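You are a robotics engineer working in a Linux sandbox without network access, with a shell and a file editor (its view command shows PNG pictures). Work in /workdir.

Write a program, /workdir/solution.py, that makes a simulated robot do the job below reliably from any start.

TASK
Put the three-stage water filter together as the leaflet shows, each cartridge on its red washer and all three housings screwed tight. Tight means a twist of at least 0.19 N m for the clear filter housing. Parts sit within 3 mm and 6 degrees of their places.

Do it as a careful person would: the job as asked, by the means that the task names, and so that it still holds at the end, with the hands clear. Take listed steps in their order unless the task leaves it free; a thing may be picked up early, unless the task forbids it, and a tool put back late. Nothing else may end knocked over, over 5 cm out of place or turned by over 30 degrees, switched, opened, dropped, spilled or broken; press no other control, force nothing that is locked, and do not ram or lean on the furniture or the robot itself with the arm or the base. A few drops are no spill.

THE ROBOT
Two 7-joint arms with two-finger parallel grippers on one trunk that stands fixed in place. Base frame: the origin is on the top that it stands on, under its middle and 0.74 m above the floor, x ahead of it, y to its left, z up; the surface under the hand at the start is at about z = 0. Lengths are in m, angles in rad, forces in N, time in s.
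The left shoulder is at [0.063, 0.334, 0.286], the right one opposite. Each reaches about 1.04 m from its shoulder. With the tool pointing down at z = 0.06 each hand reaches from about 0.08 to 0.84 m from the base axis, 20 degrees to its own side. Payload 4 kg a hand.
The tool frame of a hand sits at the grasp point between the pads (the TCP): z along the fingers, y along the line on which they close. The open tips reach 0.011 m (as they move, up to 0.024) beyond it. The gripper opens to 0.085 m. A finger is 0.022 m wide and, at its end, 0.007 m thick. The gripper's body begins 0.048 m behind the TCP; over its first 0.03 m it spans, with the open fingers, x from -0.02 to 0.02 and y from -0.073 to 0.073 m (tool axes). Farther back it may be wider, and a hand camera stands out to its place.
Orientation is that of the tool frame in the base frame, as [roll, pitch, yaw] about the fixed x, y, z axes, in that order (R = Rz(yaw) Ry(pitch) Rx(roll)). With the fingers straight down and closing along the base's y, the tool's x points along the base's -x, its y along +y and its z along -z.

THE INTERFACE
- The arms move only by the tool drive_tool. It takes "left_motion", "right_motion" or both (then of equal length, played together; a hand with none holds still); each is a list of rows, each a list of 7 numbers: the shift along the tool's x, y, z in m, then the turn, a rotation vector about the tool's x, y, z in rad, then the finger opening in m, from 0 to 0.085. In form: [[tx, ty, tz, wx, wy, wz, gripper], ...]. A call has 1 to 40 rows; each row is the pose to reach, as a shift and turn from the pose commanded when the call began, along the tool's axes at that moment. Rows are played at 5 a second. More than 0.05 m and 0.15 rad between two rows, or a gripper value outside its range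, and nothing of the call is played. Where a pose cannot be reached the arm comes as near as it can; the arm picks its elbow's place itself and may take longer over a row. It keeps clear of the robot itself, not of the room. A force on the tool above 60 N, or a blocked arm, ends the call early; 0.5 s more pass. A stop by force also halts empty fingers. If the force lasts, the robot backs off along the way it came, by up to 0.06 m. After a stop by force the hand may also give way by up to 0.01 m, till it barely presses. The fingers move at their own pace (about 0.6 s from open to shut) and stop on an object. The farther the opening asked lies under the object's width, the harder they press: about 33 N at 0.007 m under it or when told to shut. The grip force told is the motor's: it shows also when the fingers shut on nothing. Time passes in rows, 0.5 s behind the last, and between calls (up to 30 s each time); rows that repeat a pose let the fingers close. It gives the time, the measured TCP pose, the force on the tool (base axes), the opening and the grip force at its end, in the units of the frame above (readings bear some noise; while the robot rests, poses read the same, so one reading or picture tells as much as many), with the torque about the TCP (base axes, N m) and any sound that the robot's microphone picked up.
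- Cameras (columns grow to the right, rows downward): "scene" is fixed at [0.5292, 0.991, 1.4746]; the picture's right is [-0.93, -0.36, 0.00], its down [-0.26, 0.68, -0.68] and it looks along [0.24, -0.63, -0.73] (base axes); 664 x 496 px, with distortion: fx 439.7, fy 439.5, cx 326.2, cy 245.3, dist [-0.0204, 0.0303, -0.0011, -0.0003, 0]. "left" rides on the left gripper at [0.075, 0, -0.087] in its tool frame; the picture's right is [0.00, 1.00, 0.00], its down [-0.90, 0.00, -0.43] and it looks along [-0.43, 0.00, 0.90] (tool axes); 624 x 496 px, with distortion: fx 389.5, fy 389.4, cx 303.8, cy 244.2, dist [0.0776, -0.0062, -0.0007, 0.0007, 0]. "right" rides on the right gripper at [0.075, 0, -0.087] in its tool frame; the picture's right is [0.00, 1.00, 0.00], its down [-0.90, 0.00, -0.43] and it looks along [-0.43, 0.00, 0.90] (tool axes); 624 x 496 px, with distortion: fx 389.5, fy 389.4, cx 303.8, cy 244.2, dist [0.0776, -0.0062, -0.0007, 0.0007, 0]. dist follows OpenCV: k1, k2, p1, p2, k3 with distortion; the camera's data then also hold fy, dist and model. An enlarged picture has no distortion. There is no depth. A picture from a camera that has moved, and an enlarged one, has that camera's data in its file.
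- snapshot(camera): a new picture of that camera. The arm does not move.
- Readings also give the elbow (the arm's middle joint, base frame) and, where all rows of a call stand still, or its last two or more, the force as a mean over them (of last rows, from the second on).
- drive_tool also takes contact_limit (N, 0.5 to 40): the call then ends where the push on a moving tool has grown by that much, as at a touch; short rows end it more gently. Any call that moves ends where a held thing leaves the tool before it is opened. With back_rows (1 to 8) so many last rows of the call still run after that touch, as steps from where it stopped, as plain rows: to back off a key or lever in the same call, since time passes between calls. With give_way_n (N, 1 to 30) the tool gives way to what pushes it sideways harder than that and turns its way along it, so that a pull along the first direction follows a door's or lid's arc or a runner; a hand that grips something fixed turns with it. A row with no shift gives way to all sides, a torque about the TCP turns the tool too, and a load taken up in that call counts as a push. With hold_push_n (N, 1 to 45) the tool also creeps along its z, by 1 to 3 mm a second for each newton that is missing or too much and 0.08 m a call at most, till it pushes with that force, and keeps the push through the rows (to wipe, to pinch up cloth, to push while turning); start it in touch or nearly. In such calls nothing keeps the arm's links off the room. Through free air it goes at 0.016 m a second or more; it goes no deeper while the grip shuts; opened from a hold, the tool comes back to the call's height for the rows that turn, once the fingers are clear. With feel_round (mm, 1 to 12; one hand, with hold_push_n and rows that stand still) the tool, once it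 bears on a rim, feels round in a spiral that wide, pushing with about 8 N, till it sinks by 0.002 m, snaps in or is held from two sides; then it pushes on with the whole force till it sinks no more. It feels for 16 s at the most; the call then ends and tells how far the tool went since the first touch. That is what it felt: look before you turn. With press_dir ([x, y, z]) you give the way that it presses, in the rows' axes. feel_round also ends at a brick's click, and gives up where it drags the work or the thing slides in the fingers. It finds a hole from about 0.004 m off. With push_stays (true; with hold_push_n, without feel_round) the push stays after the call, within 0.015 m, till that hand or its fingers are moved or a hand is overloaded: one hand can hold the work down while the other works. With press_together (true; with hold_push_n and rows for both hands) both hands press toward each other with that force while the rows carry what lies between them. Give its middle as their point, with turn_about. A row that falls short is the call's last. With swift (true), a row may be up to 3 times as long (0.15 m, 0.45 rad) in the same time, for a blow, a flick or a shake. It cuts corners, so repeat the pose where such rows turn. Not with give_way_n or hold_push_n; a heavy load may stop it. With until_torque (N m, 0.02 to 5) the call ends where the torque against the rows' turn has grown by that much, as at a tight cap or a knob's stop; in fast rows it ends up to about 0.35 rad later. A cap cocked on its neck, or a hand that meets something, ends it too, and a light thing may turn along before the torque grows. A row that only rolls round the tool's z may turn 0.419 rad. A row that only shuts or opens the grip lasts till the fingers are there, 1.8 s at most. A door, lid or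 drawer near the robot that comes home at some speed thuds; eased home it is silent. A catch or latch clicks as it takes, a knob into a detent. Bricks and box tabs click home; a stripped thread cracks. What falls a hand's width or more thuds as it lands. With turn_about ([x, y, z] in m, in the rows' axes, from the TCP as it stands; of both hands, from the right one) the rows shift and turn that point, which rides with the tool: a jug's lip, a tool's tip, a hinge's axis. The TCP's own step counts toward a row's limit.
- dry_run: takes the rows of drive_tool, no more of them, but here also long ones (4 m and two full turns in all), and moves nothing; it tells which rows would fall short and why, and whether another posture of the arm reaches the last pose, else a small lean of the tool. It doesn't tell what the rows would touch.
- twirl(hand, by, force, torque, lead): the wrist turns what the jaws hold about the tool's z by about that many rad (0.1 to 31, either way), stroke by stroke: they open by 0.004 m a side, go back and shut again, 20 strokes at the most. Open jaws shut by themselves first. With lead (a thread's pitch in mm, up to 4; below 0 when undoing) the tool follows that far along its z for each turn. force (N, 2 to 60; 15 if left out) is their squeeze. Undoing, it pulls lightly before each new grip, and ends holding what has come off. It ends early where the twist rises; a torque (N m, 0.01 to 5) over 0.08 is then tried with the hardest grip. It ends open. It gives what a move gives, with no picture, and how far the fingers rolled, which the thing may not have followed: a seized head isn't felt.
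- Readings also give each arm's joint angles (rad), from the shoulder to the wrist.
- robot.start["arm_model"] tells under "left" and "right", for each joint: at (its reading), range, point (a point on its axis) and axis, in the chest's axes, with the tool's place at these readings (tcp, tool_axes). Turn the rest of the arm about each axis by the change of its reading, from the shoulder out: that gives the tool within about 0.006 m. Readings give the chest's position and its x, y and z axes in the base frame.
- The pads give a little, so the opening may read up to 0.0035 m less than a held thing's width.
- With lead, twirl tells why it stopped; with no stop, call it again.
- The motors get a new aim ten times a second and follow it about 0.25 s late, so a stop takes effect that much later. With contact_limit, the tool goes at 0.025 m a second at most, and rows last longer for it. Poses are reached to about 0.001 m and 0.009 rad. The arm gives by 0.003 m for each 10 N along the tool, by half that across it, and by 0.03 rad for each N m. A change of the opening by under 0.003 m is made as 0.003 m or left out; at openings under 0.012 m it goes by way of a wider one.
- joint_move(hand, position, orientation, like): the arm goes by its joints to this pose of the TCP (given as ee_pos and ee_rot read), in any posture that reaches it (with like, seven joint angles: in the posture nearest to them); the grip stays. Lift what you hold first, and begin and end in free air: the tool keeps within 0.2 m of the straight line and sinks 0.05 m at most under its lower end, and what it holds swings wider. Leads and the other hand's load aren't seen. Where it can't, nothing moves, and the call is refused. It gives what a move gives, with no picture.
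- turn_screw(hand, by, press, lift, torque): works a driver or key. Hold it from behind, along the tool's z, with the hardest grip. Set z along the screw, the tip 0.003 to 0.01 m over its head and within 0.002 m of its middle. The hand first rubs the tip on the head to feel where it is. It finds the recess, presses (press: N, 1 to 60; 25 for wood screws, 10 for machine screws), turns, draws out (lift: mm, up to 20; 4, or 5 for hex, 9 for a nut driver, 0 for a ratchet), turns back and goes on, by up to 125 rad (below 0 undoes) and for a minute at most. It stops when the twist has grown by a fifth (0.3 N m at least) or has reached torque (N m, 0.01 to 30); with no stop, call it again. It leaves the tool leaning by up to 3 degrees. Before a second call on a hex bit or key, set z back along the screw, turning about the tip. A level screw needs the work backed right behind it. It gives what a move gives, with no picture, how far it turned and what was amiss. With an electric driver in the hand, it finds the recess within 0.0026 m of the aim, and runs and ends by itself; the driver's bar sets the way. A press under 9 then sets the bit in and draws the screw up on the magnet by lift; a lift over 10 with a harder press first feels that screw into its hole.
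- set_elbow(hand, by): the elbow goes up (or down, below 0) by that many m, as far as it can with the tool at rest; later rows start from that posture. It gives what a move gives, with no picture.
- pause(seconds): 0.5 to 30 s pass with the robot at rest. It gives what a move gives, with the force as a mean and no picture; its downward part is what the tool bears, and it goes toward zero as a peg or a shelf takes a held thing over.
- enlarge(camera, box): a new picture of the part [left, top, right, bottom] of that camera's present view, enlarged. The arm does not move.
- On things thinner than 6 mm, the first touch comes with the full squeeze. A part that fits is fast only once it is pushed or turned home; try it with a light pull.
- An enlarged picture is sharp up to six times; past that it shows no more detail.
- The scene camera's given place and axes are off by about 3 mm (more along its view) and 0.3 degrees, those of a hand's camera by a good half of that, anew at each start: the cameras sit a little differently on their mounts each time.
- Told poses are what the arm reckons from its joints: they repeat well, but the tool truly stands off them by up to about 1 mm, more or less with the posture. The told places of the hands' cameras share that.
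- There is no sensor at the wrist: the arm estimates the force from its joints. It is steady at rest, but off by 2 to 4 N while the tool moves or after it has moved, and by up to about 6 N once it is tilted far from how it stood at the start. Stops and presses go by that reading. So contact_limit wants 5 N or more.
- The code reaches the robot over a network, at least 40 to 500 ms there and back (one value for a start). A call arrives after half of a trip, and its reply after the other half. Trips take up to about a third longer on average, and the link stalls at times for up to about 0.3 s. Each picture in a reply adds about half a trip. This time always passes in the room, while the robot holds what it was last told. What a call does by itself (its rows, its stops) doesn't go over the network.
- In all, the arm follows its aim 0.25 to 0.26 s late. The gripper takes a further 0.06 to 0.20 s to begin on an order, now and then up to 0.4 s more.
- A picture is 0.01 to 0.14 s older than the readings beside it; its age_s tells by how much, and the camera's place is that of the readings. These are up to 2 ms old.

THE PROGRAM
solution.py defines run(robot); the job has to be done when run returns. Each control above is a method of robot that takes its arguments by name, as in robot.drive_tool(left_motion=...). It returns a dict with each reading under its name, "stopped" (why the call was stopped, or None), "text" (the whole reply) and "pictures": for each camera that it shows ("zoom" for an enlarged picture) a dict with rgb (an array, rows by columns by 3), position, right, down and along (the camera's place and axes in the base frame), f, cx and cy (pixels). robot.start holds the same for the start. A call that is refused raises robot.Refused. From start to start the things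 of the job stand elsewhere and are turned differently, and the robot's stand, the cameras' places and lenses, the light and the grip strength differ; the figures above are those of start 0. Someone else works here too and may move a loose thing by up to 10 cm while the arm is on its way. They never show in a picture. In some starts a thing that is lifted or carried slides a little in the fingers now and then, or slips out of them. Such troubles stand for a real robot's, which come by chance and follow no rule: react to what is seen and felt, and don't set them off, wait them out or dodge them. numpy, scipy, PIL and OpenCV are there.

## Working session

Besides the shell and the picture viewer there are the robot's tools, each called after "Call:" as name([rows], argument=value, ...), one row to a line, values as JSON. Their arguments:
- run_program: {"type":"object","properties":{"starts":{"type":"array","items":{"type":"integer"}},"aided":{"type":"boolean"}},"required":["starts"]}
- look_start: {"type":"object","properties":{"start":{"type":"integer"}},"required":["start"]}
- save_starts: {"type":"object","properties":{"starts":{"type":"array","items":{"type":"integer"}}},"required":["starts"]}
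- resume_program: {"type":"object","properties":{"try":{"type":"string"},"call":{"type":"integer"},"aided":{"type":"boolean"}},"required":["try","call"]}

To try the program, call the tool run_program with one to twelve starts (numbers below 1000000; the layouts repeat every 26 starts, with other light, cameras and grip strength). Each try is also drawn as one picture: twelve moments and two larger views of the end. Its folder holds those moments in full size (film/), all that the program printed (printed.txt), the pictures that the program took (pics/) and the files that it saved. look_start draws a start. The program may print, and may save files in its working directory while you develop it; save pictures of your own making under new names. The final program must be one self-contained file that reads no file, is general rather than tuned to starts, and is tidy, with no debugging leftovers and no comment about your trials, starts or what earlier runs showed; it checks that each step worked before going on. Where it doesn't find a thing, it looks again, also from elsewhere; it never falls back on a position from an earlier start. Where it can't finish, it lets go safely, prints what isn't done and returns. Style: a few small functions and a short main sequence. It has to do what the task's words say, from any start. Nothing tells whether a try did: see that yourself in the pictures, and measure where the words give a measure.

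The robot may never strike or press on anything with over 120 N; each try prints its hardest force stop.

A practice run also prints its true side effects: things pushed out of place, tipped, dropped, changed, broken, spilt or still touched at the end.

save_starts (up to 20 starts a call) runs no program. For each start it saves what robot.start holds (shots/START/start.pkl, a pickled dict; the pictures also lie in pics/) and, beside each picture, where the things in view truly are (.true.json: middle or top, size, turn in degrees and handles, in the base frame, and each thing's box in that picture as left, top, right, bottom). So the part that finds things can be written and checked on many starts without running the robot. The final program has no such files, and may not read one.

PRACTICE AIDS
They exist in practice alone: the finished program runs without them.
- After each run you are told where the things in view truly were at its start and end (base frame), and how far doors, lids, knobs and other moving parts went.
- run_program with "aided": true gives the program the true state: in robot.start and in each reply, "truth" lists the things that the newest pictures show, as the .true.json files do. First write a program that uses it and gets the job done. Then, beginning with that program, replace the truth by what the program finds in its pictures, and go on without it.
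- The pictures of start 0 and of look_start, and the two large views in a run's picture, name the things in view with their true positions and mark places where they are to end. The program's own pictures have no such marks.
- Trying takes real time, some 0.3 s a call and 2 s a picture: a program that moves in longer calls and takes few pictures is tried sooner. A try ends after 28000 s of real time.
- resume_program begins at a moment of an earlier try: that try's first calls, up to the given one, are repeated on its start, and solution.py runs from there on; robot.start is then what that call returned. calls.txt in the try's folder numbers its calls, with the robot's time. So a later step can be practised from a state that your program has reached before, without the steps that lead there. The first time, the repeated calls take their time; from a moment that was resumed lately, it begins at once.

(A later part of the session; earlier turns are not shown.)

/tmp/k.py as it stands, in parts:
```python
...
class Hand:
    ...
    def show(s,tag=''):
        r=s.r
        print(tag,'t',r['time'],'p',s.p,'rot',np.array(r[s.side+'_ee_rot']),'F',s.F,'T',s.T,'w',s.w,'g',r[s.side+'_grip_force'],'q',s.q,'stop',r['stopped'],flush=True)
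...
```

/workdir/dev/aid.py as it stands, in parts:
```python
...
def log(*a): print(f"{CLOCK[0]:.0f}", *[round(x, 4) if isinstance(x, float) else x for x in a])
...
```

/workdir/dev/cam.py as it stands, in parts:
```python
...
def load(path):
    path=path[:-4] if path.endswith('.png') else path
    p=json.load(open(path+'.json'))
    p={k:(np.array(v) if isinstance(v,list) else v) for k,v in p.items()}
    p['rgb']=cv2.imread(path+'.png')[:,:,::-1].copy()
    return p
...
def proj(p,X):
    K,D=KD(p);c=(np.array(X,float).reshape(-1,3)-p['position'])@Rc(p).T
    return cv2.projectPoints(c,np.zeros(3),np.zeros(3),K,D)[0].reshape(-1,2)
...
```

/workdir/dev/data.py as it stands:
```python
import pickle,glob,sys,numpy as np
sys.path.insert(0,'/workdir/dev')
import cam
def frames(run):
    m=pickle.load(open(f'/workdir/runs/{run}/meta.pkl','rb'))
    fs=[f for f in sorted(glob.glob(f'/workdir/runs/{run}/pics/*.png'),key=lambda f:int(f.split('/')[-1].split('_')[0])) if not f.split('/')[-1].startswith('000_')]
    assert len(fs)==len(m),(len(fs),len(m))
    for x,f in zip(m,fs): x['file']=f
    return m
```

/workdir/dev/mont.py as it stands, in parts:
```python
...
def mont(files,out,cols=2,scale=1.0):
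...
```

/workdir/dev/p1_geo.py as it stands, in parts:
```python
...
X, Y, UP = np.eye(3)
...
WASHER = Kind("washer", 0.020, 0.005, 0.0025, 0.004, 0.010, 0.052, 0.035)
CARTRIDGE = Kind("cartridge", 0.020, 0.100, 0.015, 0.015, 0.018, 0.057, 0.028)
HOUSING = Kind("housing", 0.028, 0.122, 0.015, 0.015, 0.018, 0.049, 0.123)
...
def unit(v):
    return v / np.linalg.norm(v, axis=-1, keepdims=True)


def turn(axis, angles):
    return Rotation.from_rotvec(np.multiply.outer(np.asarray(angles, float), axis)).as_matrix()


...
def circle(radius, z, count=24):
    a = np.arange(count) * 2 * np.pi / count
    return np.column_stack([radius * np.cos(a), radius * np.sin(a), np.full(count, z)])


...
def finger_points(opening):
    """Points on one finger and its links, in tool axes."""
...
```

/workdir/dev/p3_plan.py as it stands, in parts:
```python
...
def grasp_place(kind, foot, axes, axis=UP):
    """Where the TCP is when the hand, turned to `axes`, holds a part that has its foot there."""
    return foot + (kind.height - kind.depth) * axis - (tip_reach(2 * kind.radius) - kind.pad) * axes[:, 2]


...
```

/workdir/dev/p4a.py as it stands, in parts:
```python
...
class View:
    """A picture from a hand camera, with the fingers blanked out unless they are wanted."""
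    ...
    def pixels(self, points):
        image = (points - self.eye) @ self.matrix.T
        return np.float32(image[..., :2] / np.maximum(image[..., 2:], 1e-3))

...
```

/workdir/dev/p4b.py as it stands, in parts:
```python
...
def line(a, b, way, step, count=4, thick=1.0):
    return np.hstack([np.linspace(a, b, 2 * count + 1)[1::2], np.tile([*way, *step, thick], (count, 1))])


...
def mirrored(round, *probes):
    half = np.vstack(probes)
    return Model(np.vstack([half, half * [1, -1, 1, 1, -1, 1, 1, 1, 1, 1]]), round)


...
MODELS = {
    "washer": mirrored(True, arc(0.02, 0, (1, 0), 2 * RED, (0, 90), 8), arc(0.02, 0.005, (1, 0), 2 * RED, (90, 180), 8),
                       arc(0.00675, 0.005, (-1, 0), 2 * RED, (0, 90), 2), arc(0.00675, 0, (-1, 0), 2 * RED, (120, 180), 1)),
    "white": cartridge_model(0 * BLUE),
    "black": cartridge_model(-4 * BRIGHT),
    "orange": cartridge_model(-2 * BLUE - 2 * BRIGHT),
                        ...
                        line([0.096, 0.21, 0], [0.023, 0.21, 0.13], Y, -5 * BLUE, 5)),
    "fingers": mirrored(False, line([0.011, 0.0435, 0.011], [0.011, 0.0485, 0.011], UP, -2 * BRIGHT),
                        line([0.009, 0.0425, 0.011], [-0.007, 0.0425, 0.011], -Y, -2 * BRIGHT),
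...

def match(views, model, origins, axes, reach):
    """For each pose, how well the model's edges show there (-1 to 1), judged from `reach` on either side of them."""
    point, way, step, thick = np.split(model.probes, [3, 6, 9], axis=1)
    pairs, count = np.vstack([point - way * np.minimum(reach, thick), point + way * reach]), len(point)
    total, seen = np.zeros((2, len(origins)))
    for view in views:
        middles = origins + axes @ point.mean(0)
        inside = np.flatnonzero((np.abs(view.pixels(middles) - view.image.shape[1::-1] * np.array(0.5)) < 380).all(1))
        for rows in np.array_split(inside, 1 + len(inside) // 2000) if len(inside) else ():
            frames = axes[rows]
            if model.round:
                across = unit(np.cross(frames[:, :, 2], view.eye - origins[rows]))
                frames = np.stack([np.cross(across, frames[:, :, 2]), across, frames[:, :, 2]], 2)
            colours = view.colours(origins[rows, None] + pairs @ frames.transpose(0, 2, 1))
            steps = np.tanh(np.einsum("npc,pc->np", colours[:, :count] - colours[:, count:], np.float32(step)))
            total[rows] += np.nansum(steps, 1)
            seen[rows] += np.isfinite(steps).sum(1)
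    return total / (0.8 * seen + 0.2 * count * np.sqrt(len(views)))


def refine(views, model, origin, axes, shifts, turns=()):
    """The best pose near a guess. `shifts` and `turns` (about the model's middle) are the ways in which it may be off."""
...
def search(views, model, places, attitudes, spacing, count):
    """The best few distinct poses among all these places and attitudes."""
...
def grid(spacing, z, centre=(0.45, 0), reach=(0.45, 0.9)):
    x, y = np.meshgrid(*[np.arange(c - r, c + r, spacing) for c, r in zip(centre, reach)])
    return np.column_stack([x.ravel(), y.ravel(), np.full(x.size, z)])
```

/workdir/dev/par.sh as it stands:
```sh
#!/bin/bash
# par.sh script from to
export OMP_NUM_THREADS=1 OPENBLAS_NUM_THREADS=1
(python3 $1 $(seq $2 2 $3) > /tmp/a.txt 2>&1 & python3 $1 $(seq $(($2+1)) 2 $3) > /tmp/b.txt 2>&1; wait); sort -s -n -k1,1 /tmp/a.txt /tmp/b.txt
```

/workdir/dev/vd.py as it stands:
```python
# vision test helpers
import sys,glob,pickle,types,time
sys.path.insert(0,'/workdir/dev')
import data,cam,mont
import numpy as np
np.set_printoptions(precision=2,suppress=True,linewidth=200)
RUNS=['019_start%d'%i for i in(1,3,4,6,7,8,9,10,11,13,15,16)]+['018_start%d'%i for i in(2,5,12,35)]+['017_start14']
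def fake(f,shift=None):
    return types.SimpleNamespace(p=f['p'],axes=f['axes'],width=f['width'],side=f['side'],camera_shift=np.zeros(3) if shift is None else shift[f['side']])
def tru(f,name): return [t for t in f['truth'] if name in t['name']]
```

```bash
cd /workdir/dev; cat > v2.py <<'E'
from vd import *
exec(''.join(open(f).read() for f in('p1_geo.py','p2_arm.py','p3_plan.py','p4a.py','p4b.py')))
np.set_printoptions(precision=4)
ims=[]
for r in ['019_start4','019_start6']:
  for f in data.frames(r)[:4]+data.frames(r)[16:19]:
    p=cam.load(f['file']);print(f['tag'],(p['position']-f['p'])@f['axes']*1000,p['along']@f['axes'],p['right']@f['axes'],p['age_s'])
    if f['tag']!='survey':continue
    v=View(fake(f),p,True);s=refine([v],MODELS['fingers'],f['p'],f['axes'],0.004*np.eye(3))
    im=cv2.undistort(p['rgb'][:,:,::-1].copy(),*cam.KD(p));im=cv2.resize(im,None,fx=3,fy=3,interpolation=cv2.INTER_CUBIC)
    for uv in v.pixels(s.origin+MODELS['fingers'].probes[:,:3]@f['axes'].T): cv2.circle(im,tuple(np.int32((uv+.5)*3)),2,(0,0,255),-1)
    ims.append(np.hstack([im[880:1400,250:550],im[880:1400,1280:1580]]))
cv2.imwrite('/tmp/m1.png',np.vstack([np.hstack(ims[:3]),np.hstack(ims[4:7])]))
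E
python3 v2.py
```

```text
survey [ 76.5263  -1.2376 -88.0553] [-0.431   0.0007  0.9024] [-0.0017  1.     -0.0016] 0.036
survey [ 76.499    0.9532 -87.8971] [-0.4314 -0.0014  0.9022] [-0.0012  1.      0.0011] 0.053
survey [ 73.549    1.16   -87.8969] [-0.429  -0.001   0.9033] [-0.001   1.      0.0006] 0.036
survey [ 74.0171  -1.3225 -87.9763] [-0.4306  0.0009  0.9025] [-0.0014  1.     -0.0016] 0.053
('pick', 'washer', 0.12) [ 74.7523  -0.5719 -86.0408] [-0.4304 -0.0016  0.9026] [-0.0002  1.0001  0.0017] 0.036
('pick', 'washer', 0.0215) [ 74.2782  -0.6341 -86.7354] [-0.4297 -0.0006  0.903 ] [0.0006 1.     0.001 ] 0.023
('peek', 'washer', 1) [ 74.4916   0.2467 -86.5691] [-0.4322 -0.0022  0.9018] [-0.0004  1.      0.0023] 0.04
survey [ 76.6553   0.5737 -87.9944] [-0.4325 -0.0011  0.9016] [-0.0013  1.      0.0006] 0.096
survey [ 74.3929   1.5174 -87.7929] [-0.4303 -0.0029  0.9027] [-0.0023  1.      0.0021] 0.101
survey [ 73.5501  -0.9117 -88.1965] [-0.4296 -0.001   0.903 ] [-0.0029  1.     -0.0003] 0.083
survey [ 76.1054  -1.4159 -88.1024] [-0.4304  0.0009  0.9026] [-0.0017  1.     -0.0018] 0.078
('pick', 'washer', 0.12) [ 75.8628  -0.9667 -86.5116] [-0.4299 -0.0008  0.9029] [0.0001 1.     0.0009] 0.077
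('pick', 'washer', 0.0215) [ 75.3989  -0.5209 -86.899 ] [-0.4301 -0.0007  0.9027] [-0.      1.0001  0.0006] 0.076
('peek', 'washer', 1) [ 74.8447  -0.9404 -86.7934] [-0.4314 -0.0017  0.9022] [0.0004 1.     0.0021] 0.074
```

View /tmp/m1.png

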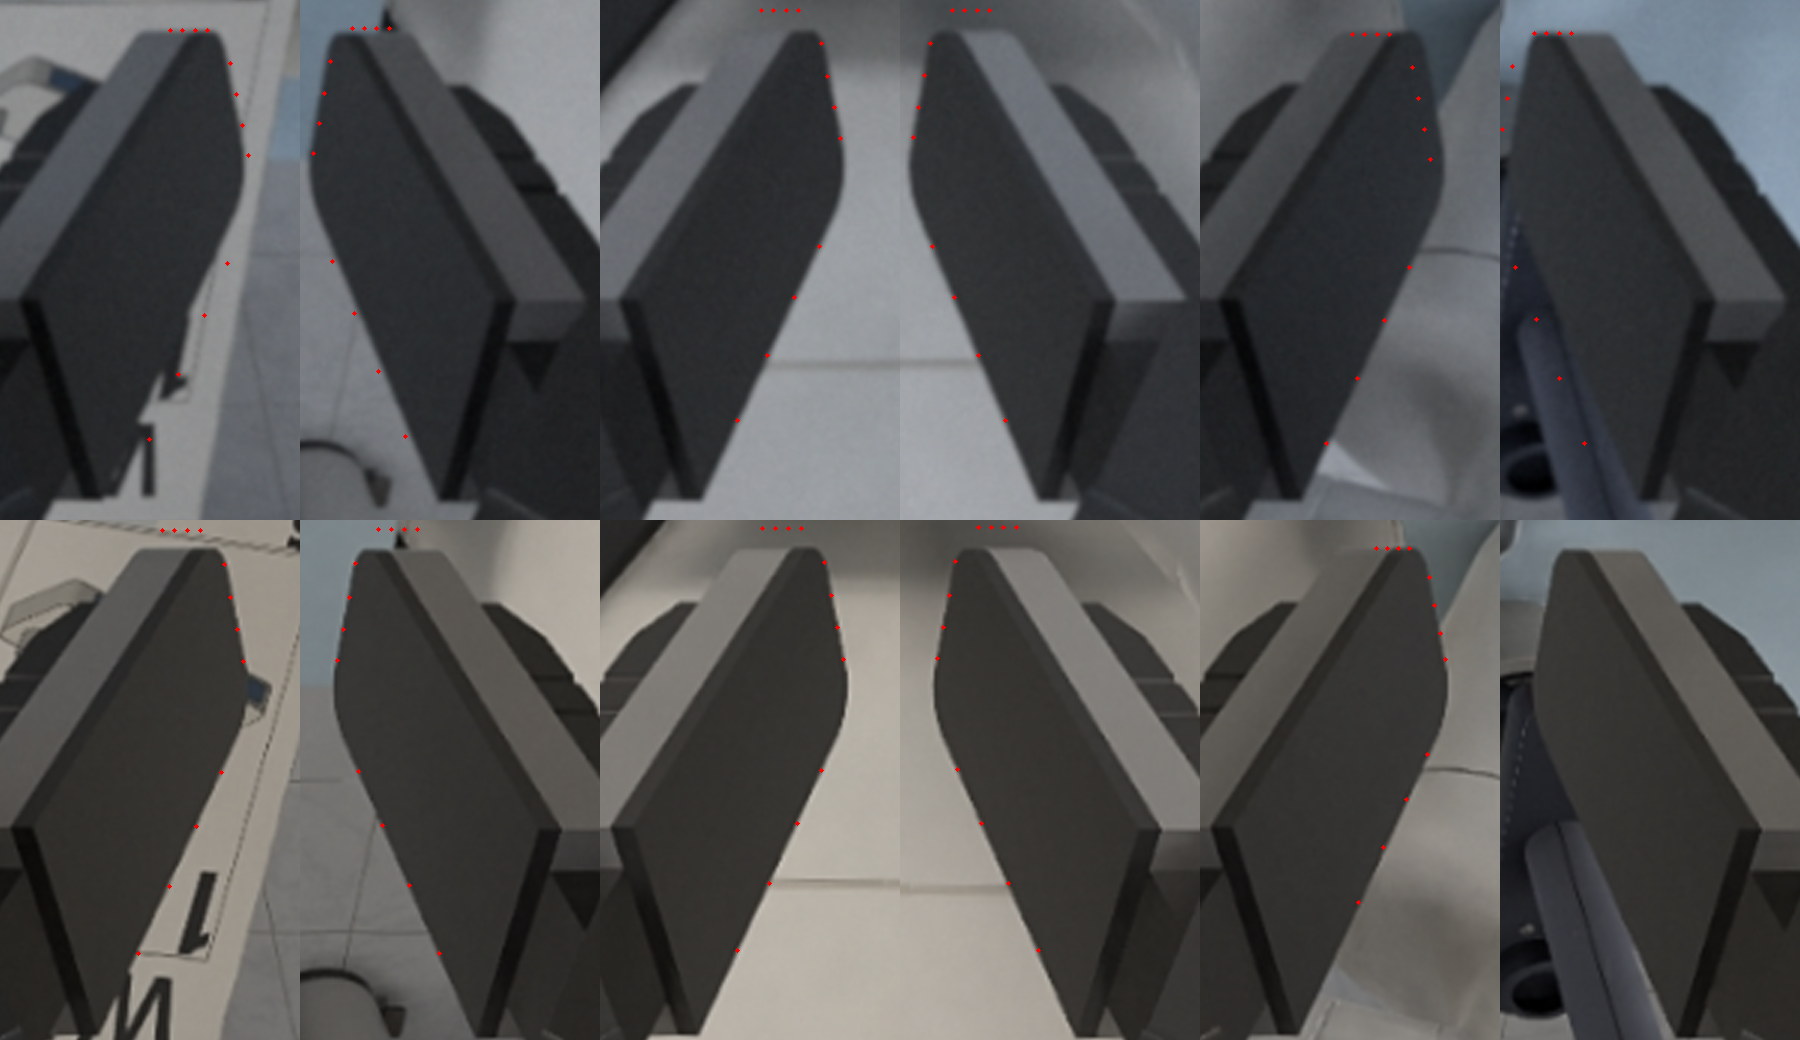

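```bash
cd /workdir/dev; cat > v3.py <<'E'
from vd import *
exec(''.join(open(f).read() for f in('p1_geo.py','p2_arm.py','p3_plan.py','p4a.py','p4b.py')))
# correlation of camera-vs-tool discrepancy with the in-hand offset known from truth
A=[];B=[]
for r in RUNS:
    F=data.frames(r)
    M=[]
    for f in F:
        p=cam.load(f['file']);d=p['position']-f['p']-f['axes']@[.075,0,-.087]
        M.append((p['position']-f['p'])@f['axes'])
        if f['tag'][0]=='peek':
            kind={'washer':WASHER,'cartridge':CARTRIDGE,'housing':HOUSING}[f['tag'][1]]
            guess=f['p']-grasp_place(kind,0,f['axes'])+kind.height/2*UP
            t=min(f['truth'],key=lambda t:np.linalg.norm(t['centre']-guess))
            y=f['axes'][:,1];A.append(d@y*1000);B.append((t['centre']-guess)@y*1000)
    s=pickle.load(open(f'/workdir/shots/{int(r.split("start")[1])%26}/start.pkl','rb'))
    o=[]
    for side in('left','right'):
        R=Rotation.from_euler('xyz',s[side+'_ee_rot']).as_matrix();p=s['pictures'][side]
        o+=[*((p['position']-np.array(s[side+'_ee_pos']))@R*1000),*(p['along']@R*100)]
    print(r,np.array(o))
A,B=np.array(A),np.array(B);k=np.abs(B)<4
print(A[k].std(),B[k].std(),np.corrcoef(A[k],B[k])[0,1],np.polyfit(A[k],B[k],1))
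E
python3 v3.py
```

```text
019_start1 [ 74.6    1.75 -88.1  -42.99  -0.22  90.28  75.1   -0.89 -86.7  -43.04  -0.08  90.27]
019_start3 [ 75.52  -1.21 -88.05 -43.14  -0.11  90.22  75.8    0.59 -86.8  -43.14  -0.04  90.22]
019_start4 [ 76.3   -0.98 -88.1  -43.07   0.02  90.25  74.8    0.72 -86.4  -43.21   0.12  90.18]
019_start6 [ 76.22   0.91 -88.15 -43.09  -0.14  90.24  74.3   -0.15 -86.7  -43.15   0.03  90.21]
019_start7 [ 74.5   -1.19 -88.1  -42.91  -0.11  90.32  75.8    0.31 -86.7  -42.93  -0.12  90.32]
019_start8 [ 74.1    1.07 -88.   -42.93  -0.15  90.32  75.    -0.73 -86.7  -42.91  -0.14  90.33]
019_start9 [ 76.1   -1.28 -88.2  -43.16  -0.18  90.2   74.93   0.88 -86.65 -43.09  -0.25  90.24]
019_start10 [ 73.12  -0.53 -88.25 -42.81  -0.21  90.38  75.93  -0.19 -86.45 -42.82  -0.19  90.37]
019_start11 [ 73.7   -1.33 -88.3  -43.05   0.03  90.26  75.7    0.2  -86.5  -43.05  -0.12  90.26]
019_start13 [ 73.73  -0.32 -87.65 -42.95  -0.02  90.31  75.4   -0.23 -86.8  -43.01   0.06  90.28]
019_start15 [ 74.    -0.02 -87.8  -43.04  -0.02  90.27  75.7   -0.67 -86.8  -43.11   0.07  90.23]
019_start16 [ 74.8   -0.83 -87.7  -43.05  -0.16  90.26  75.57   0.27 -86.65 -43.07  -0.12  90.25]
018_start2 [ 74.     0.41 -87.8  -43.09   0.18  90.24  75.47  -0.67 -86.75 -43.21   0.22  90.18]
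018_start5 [ 75.7    1.58 -88.2  -42.87   0.03  90.35  74.2   -0.5  -86.7  -42.87  -0.12  90.35]
018_start12 [ 73.82  -1.28 -88.35 -43.04   0.12  90.26  75.68   0.19 -86.55 -43.12   0.13  90.22]
018_start35 [ 76.1   -1.28 -88.2  -43.16  -0.18  90.2   74.93   0.88 -86.65 -43.09  -0.25  90.24]
017_start14 [ 73.9   -0.9  -88.3  -42.91   0.2   90.32  75.73   0.17 -86.75 -42.88  -0.03  90.34]
0.8230433323151085 0.5115604622964879 0.09842579076910438 [ 0.06 -0.  ]
```

```bash
cd /workdir/dev; cat > v4.py <<'E'
from vd import *
exec(''.join(open(f).read() for f in('p1_geo.py','p2_arm.py','p3_plan.py','p4a.py','p4b.py')))
# finger edge pixel positions are constant, so compare via washers seen in survey+pick views
al=unit(np.array([-0.4305,0,0.9026]));MR=np.array([Y,np.cross(al,Y),al])
res={0:[],1:[]}
for r in RUNS[:12]:
    F=data.frames(r)
    for side in('left','right'):
      for mode in(0,1):
        E=[];J=[]
        for f in F:
            if f['side']!=side or not(f['tag']=='survey' or f['tag'][:2]==('pick','washer')):continue
            p=cam.load(f['file'])
            if mode:
                p['position']=f['p']+f['axes']@[.075,0,-.087];p['right'],p['down'],p['along']=MR@f['axes'].T
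            v=View(fake(f),p)
            for t in tru(f,'washer'):
                if t['centre'][2]>0.02:continue
                o=np.array([*t['centre'][:2],0.013]);s=refine([v],MODELS['washer'],o,np.eye(3),0.006*np.eye(3)[:2])
                if s.score<0.6:continue
                ray=o-v.eye;P=np.eye(3)[:2]-np.outer(ray[:2]/ray[2],UP)
                E+=list((s.origin-o)[:2]*1000);J+=list(np.hstack([P@f['axes'],P@np.cross(f['axes'].T,ray).T]))
        if len(E)<24:continue
        E,J=np.array(E),np.array(J);x=np.linalg.lstsq(J,E,rcond=None)[0];e=E-J@x;res[mode]+=list(e)
        print(r,side,mode,len(E),f'{E.std():.2f} {e.std():.2f}',x)
print(np.std(res[0]),np.std(res[1]))
E
python3 v4.py
```

```text
019_start3 left 0 34 1.02 0.96 [-0.06  0.26  0.42  1.88  0.1  -3.4 ]
019_start3 left 1 34 0.85 0.78 [-0.65 -0.42  1.96 -0.81  0.61  3.69]
019_start4 right 0 24 1.11 0.40 [ 1.25 -0.57 -2.13 -1.66  2.3  -3.64]
019_start4 right 1 24 1.25 0.35 [ 0.24 -0.28 -1.76 -1.54  3.93 -5.87]
019_start6 left 0 24 1.04 0.18 [-0.24 -0.54 -3.17 -1.48  3.45  3.59]
019_start6 left 1 24 0.92 0.27 [ 1.41 -0.99 -1.3  -1.67  0.14 -3.1 ]
019_start6 right 1 24 1.00 0.28 [ 1.07 -1.06 -0.5   0.56 -2.72 -0.52]
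019_start7 left 0 50 1.39 0.68 [ 1.75 -0.88 -0.57  0.96  0.58 -5.94]
019_start7 left 1 50 1.09 0.46 [ 0.42 -0.71 -1.34  0.15  2.8  -2.07]
019_start8 left 0 24 1.42 0.33 [-0.55 -1.42  0.25 -0.13  3.26  6.48]
019_start8 right 0 24 1.07 0.42 [ 0.76  0.08 -2.8   0.39  1.06  0.91]
019_start8 right 1 24 1.10 0.15 [ 0.69 -0.31 -2.78  0.12  0.66  2.15]
019_start9 right 0 28 2.63 0.44 [ 0.11 -0.6   2.51  5.    0.41  3.54]
019_start9 right 1 28 2.19 0.30 [ 0.44 -0.78  0.97  4.38  1.45  0.33]
019_start10 left 0 36 1.81 0.77 [ 0.49 -3.92 -1.4  -3.1   2.5  -8.14]
019_start10 left 1 36 1.46 0.41 [ 0.13 -1.66 -1.91  1.54  4.12 -4.72]
019_start11 left 0 34 1.91 0.87 [-1.5   1.93  0.81  2.81 -0.39 -6.28]
019_start11 left 1 32 1.48 0.28 [-1.33  1.97 -0.56  1.25 -0.13  2.43]
019_start15 left 0 30 1.27 0.85 [ 1.77 -1.21  3.83 -1.81 -0.52  7.7 ]
019_start15 left 1 30 1.15 0.43 [ 1.77 -1.33  1.77 -1.47 -1.28  0.59]
019_start16 left 0 30 1.13 0.79 [ 1.76 -0.05  0.06  2.88 -4.33 -3.78]
019_start16 left 1 26 1.25 0.36 [-0.11  0.82  0.51  3.98 -1.57  4.41]
0.7588842182096593 0.4384932409219923
```

```bash
cd /workdir/dev
cat > g3.py <<'E'
from vd import *
import cv2
al=np.array([-0.4305,0,0.9026]);al/=np.linalg.norm(al);Y=np.array([0,1.,0]);MR=np.array([Y,np.cross(al,Y),al]);eye=np.array([.075,0,-.087])
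xs=np.arange(-.016,.016,.0001);zs=np.arange(-.03,.016,.0001)
acc=[];top=[]
for r in RUNS:
    F=data.frames(r)
    for side in('left','right'):
        ps=[cam.load(f['file']) for f in F[:8] if f['side']==side]
        g=np.mean([p['rgb'].mean(2) for p in ps],0).astype(np.float32);p=dict(ps[0]);p['position']=eye;p['right'],p['down'],p['along']=MR
        w=[f['width'] for f in F[:8] if f['side']==side][0]
        for s in(-1,1):
            XX,ZZ=np.meshgrid(xs,zs);uv=cam.proj(p,np.c_[XX.ravel(),np.full(XX.size,s*.0425),ZZ.ravel()]).reshape(*XX.shape,2).astype(np.float32)
            im=cv2.GaussianBlur(cv2.remap(np.log(g+10),uv,None,cv2.INTER_LINEAR),(0,0),3)
            gx=-np.gradient(im,axis=1);gz=np.gradient(im,axis=0)
            row=[xs[gx[np.argmin(abs(zs-z))][:110].argmax()] for z in(-.02,-.01,0,.005)]+[zs[350+gz[350:,np.argmin(abs(xs-x))].argmax()] for x in(-.006,0,.006)]
            uv=cam.proj(p,np.c_[np.full(len(zs),.011),np.full(len(zs),s*.046),zs]).reshape(1,-1,2).astype(np.float32)
            pr=cv2.GaussianBlur(cv2.remap(np.log(g+10),uv,None,cv2.INTER_LINEAR),(0,0),3)[0]
            acc.append(row+[zs[330+np.gradient(pr)[330:].argmax()]])
a=np.array(acc)*1000;print(np.median(a,0),a.mean(0),a.std(0),sep='\n')
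E
python3 g3.py
```

```text
[-10.5  -10.5  -10.55 -10.5   11.05  11.3   11.35   8.35]
[-10.45 -10.45 -10.44 -10.31  10.6   11.08  11.09   8.86]
[2.21 2.29 2.28 2.43 2.86 2.63 2.49 2.14]
```

```bash
cd /workdir/dev; cat > p4a.py <<'E'


# ---------------------------------------------------------------- seeing

BRIGHT, RED, BLUE = np.eye(3)  # log brightness and two log colour ratios, whose steps do not depend on the light
Model = namedtuple("Model", "probes round")  # a probe: a point on an edge, the way out, the step in colour, the thing's thickness
Sighting = namedtuple("Sighting", "score origin axes")


class Camera:
    """A hand's camera: its lens, and where it sits in the tool's axes."""

    def __init__(self, picture, p, axes):
        lens = np.array([[picture["f"], 0, picture["cx"]], [0, picture.get("fy", picture["f"]), picture["cy"]], [0, 0, 1]])
        self.eye = (picture["position"] - p) @ axes
        self.matrix = lens @ [picture["right"], picture["down"], picture["along"]] @ axes
        self.maps = cv2.initUndistortRectifyMap(lens, np.array(picture.get("dist", np.zeros(5))), None, lens,
                                                picture["rgb"].shape[1::-1], cv2.CV_32FC1)

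    def calibrate(self, views):
        """Corrects the camera's place by where the wide open fingers show."""
        fingers = View(self, np.mean([view.rgb for view in views], 0), np.zeros(3), np.eye(3))
        self.eye = self.eye - refine([fingers], MODELS["fingers"], np.zeros(3), np.eye(3), 0.005 * np.eye(3)).origin


class View:
    """A picture taken with the tool at (p, axes); given their opening, the fingers are blanked out."""

    def __init__(self, camera, rgb, p, axes, opening=None):
        self.camera, self.rgb, self.p, self.axes = camera, rgb, p, axes
        logs = np.log(cv2.GaussianBlur(np.float32(rgb), (0, 0), 0.8) + 10)
        channels = logs @ np.float32([[1 / 3, 1, -1], [1 / 3, -2, 0], [1 / 3, 1, 1]])
        self.image = cv2.remap(channels, *camera.maps, cv2.INTER_LINEAR, borderValue=[np.nan] * 3)
        for side in (-1, 1) if opening else ():
            outline = self.pixels(p + finger_points(opening) * [1, side, 1] @ axes.T)
            cv2.fillConvexPoly(self.image, cv2.convexHull(np.int32(outline)), [np.nan] * 3)

    @property
    def eye(self):
        return self.p + self.axes @ self.camera.eye

    def pixels(self, points):
        image = (points - self.eye) @ (self.axes @ self.camera.matrix.T)
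        return np.float32(image[..., :2] / np.maximum(image[..., 2:], 1e-3))

    def colours(self, points):
        """The colours at rows of points; NaN where they are not in the picture."""
        return cv2.remap(self.image, self.pixels(points), None, cv2.INTER_LINEAR, borderValue=[np.nan] * 3)
E
python3 - <<'E'
s=open('/workdir/dev/p4b.py').read()
a=s.index('    "fingers"');b=s.index("}\n\n\ndef match")
s=s[:a]+'''    "fingers": mirrored(False, line([0.011, 0.0435, 0.0087], [0.011, 0.0485, 0.0087], X + UP / 2, -2 * BRIGHT),
                        line([0.007, 0.0425, 0.0112], [-0.007, 0.0425, 0.0112], -Y, -2 * BRIGHT),
                        line([-0.0106, 0.0425, 0.005], [-0.0106, 0.0425, -0.022], -Y, -2 * BRIGHT)),
'''+s[b:]
open('/workdir/dev/p4b.py','w').write(s)
s=open('/workdir/dev/vd.py').read()
s=s[:s.index("def fake")]+'''def tru(f,name): return [t for t in f['truth'] if name in t['name']]
def src(*fs): return ''.join(open('/workdir/dev/'+f+'.py').read() for f in fs)
def views_of(r,G,cal=True):
    F=data.frames(r);C={}
    for f in F:
        p=cam.load(f['file'])
        if f['side'] not in C: C[f['side']]=G['Camera'](p,f['p'],f['axes'])
        f['view']=G['View'](C[f['side']],p['rgb'],f['p'],f['axes'],f['width'])
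    if cal:
        for s,c in C.items(): c.calibrate([f['view'] for f in F[:8] if f['side']==s])
    return F
'''
open('/workdir/dev/vd.py','w').write(s)
E
cat > v1.py <<'E'
from vd import *
exec(src('p1_geo','p2_arm','p3_plan','p4a','p4b'))
A=[]
for r in RUNS:
    F=views_of(r,globals())
    for side in('left','right'):
        V=[f['view'] for f in F[:8] if f['side']==side];c=V[0].camera
        res=[refine([View(c,v.rgb,np.zeros(3),np.eye(3))],MODELS['fingers'],np.zeros(3),np.eye(3),.005*np.eye(3)) for v in V]
        print(r,side,c.eye*1000-[75,0,-87],np.array([s.origin*1000 for s in res]).std(0),np.array([s.score for s in res]))
        A.append(c.eye*1000-[75,0,-87])
print(np.mean(A,0),np.std(A,0))
E
python3 v1.py
```

```text
019_start1 left [ 2.15  0.   -2.64] [0.08 0.04 0.15] [0.76 0.64 0.65 0.85]
019_start1 right [ 1.95  0.87 -2.44] [0.03 0.01 0.05] [0.87 0.87 0.74 0.71]
019_start3 left [-0.3   0.54  2.38] [0.22 0.02 0.22] [0.83 0.59 0.66 0.82]
019_start3 right [-1.5  -0.75 -1.74] [0.09 0.02 0.17] [0.66 0.66 0.88 0.82]
019_start4 left [ 1.17  2.23 -0.32] [0.3  0.02 0.21] [0.77 0.59 0.57 0.88]
019_start4 right [-0.95 -0.75  1.44] [0.09 0.04 0.21] [0.69 0.66 0.89 0.89]
019_start6 left [-0.7   0.97  2.38] [0.26 0.01 0.24] [0.79 0.57 0.63 0.83]
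019_start6 right [-0.17  1.36  1.87] [0.46 0.26 0.62] [0.6  0.54 0.93 0.86]
019_start7 left [-0.83  0.99  2.33] [0.04 0.01 0.05] [0.84 0.7  0.73 0.89]
019_start7 right [-1.77 -0.12 -0.12] [0.17 0.02 0.05] [0.71 0.57 0.58 0.74]
019_start8 left [-0.5   0.47  0.04] [0.31 0.01 0.21] [0.77 0.59 0.68 0.8 ]
019_start8 right [-0.61  0.57  3.58] [0.99 0.53 1.2 ] [0.59 0.54 0.92 0.86]
019_start9 left [ 0.9   2.54 -3.95] [0.2  0.04 0.14] [0.85 0.63 0.58 0.87]
019_start9 right [ 0.17  1.25 -1.32] [0.05 0.04 0.07] [0.89 0.85 0.8  0.69]
019_start10 left [-0.68  1.14  2.34] [0.02 0.02 0.04] [0.75 0.69 0.64 0.86]
019_start10 right [-0.02 -0.14  0.32] [0.1  0.04 0.09] [0.64 0.75 0.87 0.84]
019_start11 left [ 1.25 -1.56  1.21] [0.25 0.03 0.27] [0.76 0.56 0.67 0.78]
019_start11 right [0.07 0.77 0.54] [0.09 0.01 0.11] [0.67 0.62 0.85 0.79]
019_start13 left [ 1.27 -1.11 -0.94] [0.15 0.03 0.19] [0.77 0.64 0.65 0.84]
019_start13 right [ 0.44 -0.3   0.42] [0.11 0.04 0.12] [0.68 0.62 0.81 0.84]
019_start15 left [-0.96  0.74 -1.48] [0.13 0.01 0.17] [0.79 0.63 0.63 0.85]
019_start15 right [-0.15  0.99 -2.56] [0.04 0.01 0.08] [0.72 0.74 0.93 0.78]
019_start16 left [ 0.09 -0.08  0.45] [0.06 0.03 0.15] [0.82 0.72 0.73 0.92]
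019_start16 right [-0.2  -1.7   0.51] [0.27 0.03 0.3 ] [0.83 0.93 0.86 0.62]
018_start2 left [ 1.64 -0.76  3.22] [0.3  0.01 0.21] [0.74 0.57 0.63 0.84]
018_start2 right [ 1.36 -0.66 -1.37] [0.15 0.1  0.18] [0.62 0.68 0.81 0.79]
018_start5 left [-1.93 -0.75  0.7 ] [0.08 0.03 0.06] [0.74 0.68 0.78 0.77]
018_start5 right [ 0.73 -0.33 -1.41] [0.06 0.02 0.06] [0.83 0.72 0.69 0.8 ]
018_start12 left [ 0.24 -0.12 -0.26] [0.01 0.01 0.04] [0.89 0.87 0.9  0.86]
018_start12 right [-0.96 -0.81  2.53] [0.04 0.03 0.05] [0.95 0.79 0.76 0.91]
018_start35 left [-0.83  2.01 -0.8 ] [0.2  0.01 0.06] [0.78 0.6  0.65 0.83]
018_start35 right [-0.15 -0.02  2.12] [0.07 0.01 0.06] [0.77 0.87 0.86 0.64]
017_start14 left [ 0.87  1.29 -2.22] [0.39 0.01 0.32] [0.86 0.55 0.62 0.71]
017_start14 right [ 2.    0.58 -1.84] [1.24 0.69 1.95] [0.58 0.55 0.81 0.85]
[0.09 0.27 0.09] [1.07 1.02 1.88]
```

```bash
cd /workdir/dev; cat > v5.py <<'E'
from vd import *
exec(src('p1_geo','p2_arm','p3_plan','p4a','p4b'))
XY=np.eye(3)[:2]
def yaw_of(a): return np.degrees(np.arctan2(a[1,0],a[0,0]))
wrap=lambda a:(a+180)%360-180
for n in map(int,sys.argv[1:]):
    r=RUNS[n]
    F=[f for f in views_of(r,globals()) if f['tag']=='survey'];V=[f['view'] for f in F]
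    T={str(t['centre']):t for f in F for t in f['truth']};T=list(T.values());g=lambda k:[t for t in T if k in t['name']]
    out=f'{n} {r} '
    for name,dy,sp,VV in(('base',0,0.016,V[:8]),('leaflet',-90,0.025,V)):
        t0=time.time()
        c=search(VV,MODELS[name],grid(sp,0),turn(UP,np.radians(np.arange(0,360,10))),sp,6)
        S=sorted([refine(VV,MODELS[name],o,a,sp*XY,[0.1*UP]) for o,a in c],key=lambda s:-s.score);t=g(name)[0]
        e=lambda s:np.array([*(s.origin-t['centre'])[:2]*1000,wrap(yaw_of(s.axes)-t['yaw']-dy)])
        bad=[s.score for s in S if np.abs(e(s)).max()>25]
        out+=f'{name} {e(S[0]).round(1)} {S[0].score:.2f}/{max(bad,default=0):.2f} {time.time()-t0:.0f}s '
    for name,key,z in(('washer','washer',.013),('white',' cartridge',.004),('housing','filter housing',.004)):
        t0=time.time()
        c=search(V,MODELS[name],grid(0.005,z),[np.eye(3)],0.005,7)
        S=sorted([refine(V,MODELS[name],o,a,0.005*XY) for o,a in c],key=lambda s:-s.score)
        d=np.array([min(np.linalg.norm((s.origin-t['centre'])[:2]) for t in g(key))*1000 for s in S]);sc=np.array([s.score for s in S])
        out+=f'| {name} {(d<8).sum()} {d[d<8].max():.1f} {sc[d<8].min():.2f}/{sc[d>8].max():.2f} {time.time()-t0:.0f}s '
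    print(out,flush=True)
E
timeout 570 ./par.sh v5.py 0 16
```

```text
0 019_start1 base [ 0.3 -0.2  0.4] 0.55/0.46 5s leaflet [ 0.7 -0.6  0.6] 0.58/0.47 2s | washer 3 0.6 0.72/0.24 2s | white 3 1.4 0.38/0.24 2s | housing 3 1.9 0.21/0.15 4s 
1 019_start3 base [-0.   0.8  0.5] 0.52/0.42 5s leaflet [-0.2 -0.7  0.7] 0.54/0.42 2s | washer 3 1.6 0.61/0.35 2s | white 3 2.4 0.35/0.31 2s | housing 3 0.9 0.25/0.14 4s 
2 019_start4 base [-0.9 -0.6  0.5] 0.54/0.46 5s leaflet [-0.5  0.6 -0.2] 0.61/0.44 2s | washer 3 0.7 0.69/0.34 2s | white 3 0.3 0.35/0.30 2s | housing 3 1.1 0.24/0.13 4s 
3 019_start6 base [ 0.2  0.4 -0.4] 0.51/0.44 5s leaflet [-0.5 -2.  -0.2] 0.55/0.48 2s | washer 3 1.0 0.73/0.23 2s | white 3 1.4 0.46/0.27 2s | housing 3 1.1 0.28/0.12 4s 
4 019_start7 base [-0.1 -0.1 -0. ] 0.51/0.42 5s leaflet [ 0.5  0.2 -0.4] 0.58/0.42 2s | washer 3 1.0 0.75/0.41 2s | white 3 1.1 0.57/0.34 2s | housing 3 1.6 0.35/0.12 4s 
5 019_start8 base [-0.5  0.7 -0.7] 0.55/0.46 5s leaflet [-0.6 -3.2 -0.1] 0.57/0.47 4s | washer 3 1.2 0.41/0.34 3s | white 3 0.4 0.34/0.25 4s | housing 1 0.8 0.17/0.16 7s 
6 019_start9 base [-0.1 -0.3 -0.1] 0.50/0.43 6s leaflet [-0.6 -1.7  0.3] 0.56/0.50 2s | washer 3 1.8 0.66/0.27 2s | white 3 1.1 0.35/0.30 2s | housing 3 3.1 0.16/0.17 4s 
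7 019_start10 base [-0.4 -0.3 -0.2] 0.49/0.42 5s leaflet [-0.3  0.3  0.3] 0.61/0.49 2s | washer 3 0.4 0.65/0.43 2s | white 3 1.0 0.36/0.30 2s | housing 3 0.4 0.28/0.13 4s 
8 019_start11 base [-0.9  0.2 -0.4] 0.52/0.43 6s leaflet [-1.1 -2.3 -0.3] 0.62/0.40 3s | washer 3 0.5 0.68/0.18 2s | white 3 1.3 0.40/0.28 3s | housing 3 1.6 0.16/0.15 6s 
9 019_start13 base [-1.1 -0.3  0.5] 0.55/0.47 5s leaflet [-1.1  3.9  0.1] 0.61/0.52 2s | washer 3 1.1 0.69/0.29 2s | white 3 1.2 0.37/0.31 2s | housing 3 1.3 0.29/0.14 4s 
10 019_start15 base [-0.4 -0.4 -0.4] 0.57/0.48 6s leaflet [-0.   0.6  0.5] 0.64/0.44 2s | washer 3 1.1 0.69/0.44 2s | white 3 1.1 0.33/0.32 2s | housing 3 1.6 0.27/0.18 4s 
11 019_start16 base [-2.6  1.5 -0.6] 0.52/0.42 6s leaflet [-2.   2.1 -0.6] 0.56/0.43 2s | washer 3 2.0 0.67/0.26 2s | white 3 1.3 0.35/0.30 2s | housing 3 2.1 0.23/0.16 5s 
12 018_start2 base [-0.  -0.6  0.2] 0.59/0.50 6s leaflet [ 0.3 -1.6 -0. ] 0.55/0.49 2s | washer 3 1.4 0.73/0.28 2s | white 3 1.3 0.45/0.28 2s | housing 3 1.0 0.28/0.11 4s 
13 018_start5 base [ 0.1 -0.   0. ] 0.61/0.52 5s leaflet [-0.1  1.  -0.5] 0.59/0.37 3s | washer 3 0.9 0.64/0.23 2s | white 3 0.8 0.41/0.28 3s | housing 3 0.8 0.31/0.11 6s 
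14 018_start12 base [ 0.1  0.5 -0.6] 0.64/0.53 6s leaflet [ 0.3  0.7 -0.3] 0.71/0.29 2s | washer 3 1.6 0.67/0.12 1s | white 3 2.0 0.53/0.32 2s | housing 3 1.5 0.30/0.15 3s 
15 018_start35 base [ 0.9 -0.2  0.1] 0.61/0.53 6s leaflet [0.7 0.6 0.4] 0.66/0.49 2s | washer 3 1.0 0.72/0.29 2s | white 3 1.1 0.45/0.32 2s | housing 3 1.1 0.27/0.15 4s 
16 017_start14 base [-0.3 -0.4 -0.5] 0.55/0.46 6s leaflet [0.  1.2 0.2] 0.62/0.47 1s | washer 3 0.7 0.75/0.46 1s | white 3 0.6 0.51/0.32 2s | housing 3 0.8 0.35/0.14 3s 
```

```bash
cd /workdir/dev; cat > v6.py <<'E'
from vd import *
exec(src('p1_geo','p2_arm','p3_plan','p4a','p4b'))
XY=np.eye(3)[:2]
ims=[];big=[]
for n in (5,6,8,10):
    r=RUNS[n]
    F=[f for f in views_of(r,globals()) if f['tag']=='survey'];V=[f['view'] for f in F]
    T=list({str(t['centre']):t for f in F for t in f['truth']}.values());g=lambda k:[t for t in T if k in t['name']]
    print(r,len(V),g('base')[0]['centre'],g('leaflet')[0]['centre'],[t['centre'][:2] for t in g('filter housing')])
    for name,key,z in(('washer','washer',.013),('white',' cartridge',.004),('housing','filter housing',.004)):
        c=search(V,MODELS[name],grid(0.005,z),[np.eye(3)],0.005,7)
        S=sorted([refine(V,MODELS[name],o,a,0.005*XY) for o,a in c],key=lambda s:-s.score)
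        print(' ',name,[(s.origin[:2].round(2).tolist(),round(float(s.score),2)) for s in S if min(np.linalg.norm((s.origin-t['centre'])[:2]) for t in g(key))>0.008][:3])
    o=np.array([[*t['centre'][:2],.004] for t in g('filter housing')])
    print(np.array([match([v],MODELS['housing'],o,np.tile(np.eye(3),(3,1,1)),0.0024) for v in V]).T)
    c=search(V,MODELS['leaflet'],grid(.025,0),turn(UP,np.radians(np.arange(0,360,10))),.025,6)
    print([(s.origin[:2].round(2).tolist(),round(np.degrees(np.arctan2(s.axes[1,0],s.axes[0,0]))),round(float(s.score),2)) for s in [refine(V,MODELS['leaflet'],o,a,.025*XY,[0.1*UP]) for o,a in c]])
    if n==6: mont.mont([f['file'] for f in F],'/tmp/m1.png',4,0.75)
E
python3 v6.py
```

```text
019_start8 24 [0.224, -0.199, 0.106] [0.491, -0.18, 0.133] [[0.191, -0.453], [0.266, -0.532], [0.165, -0.574], [0.216, -0.258], [0.227, -0.174], [0.169, -0.571]]
  washer [([0.75, -0.16], 0.34), ([0.7, -0.09], 0.1), ([0.11, 0.11], 0.1)]
  white [([0.48, 0.01], 0.25), ([0.13, 0.19], 0.24), ([0.27, -0.15], 0.23)]
  housing [([0.23, -0.13], 0.16), ([0.21, -0.23], 0.14), ([0.13, 0.19], 0.11)]Traceback (most recent call last):
  File "/workdir/dev/v6.py", line 15, in <module>
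    print(np.array([match([v],MODELS['housing'],o,np.tile(np.eye(3),(3,1,1)),0.0024) for v in V]).T)
                    ~~~~~^^^^^^^^^^^^^^^^^^^^^^^^^^^^^^^^^^^^^^^^^^^^^^^^^^^^^^^^^^^
  File "<string>", line 538, in match
ValueError: operands could not be broadcast together with shapes (6,3) (3,3) 
```

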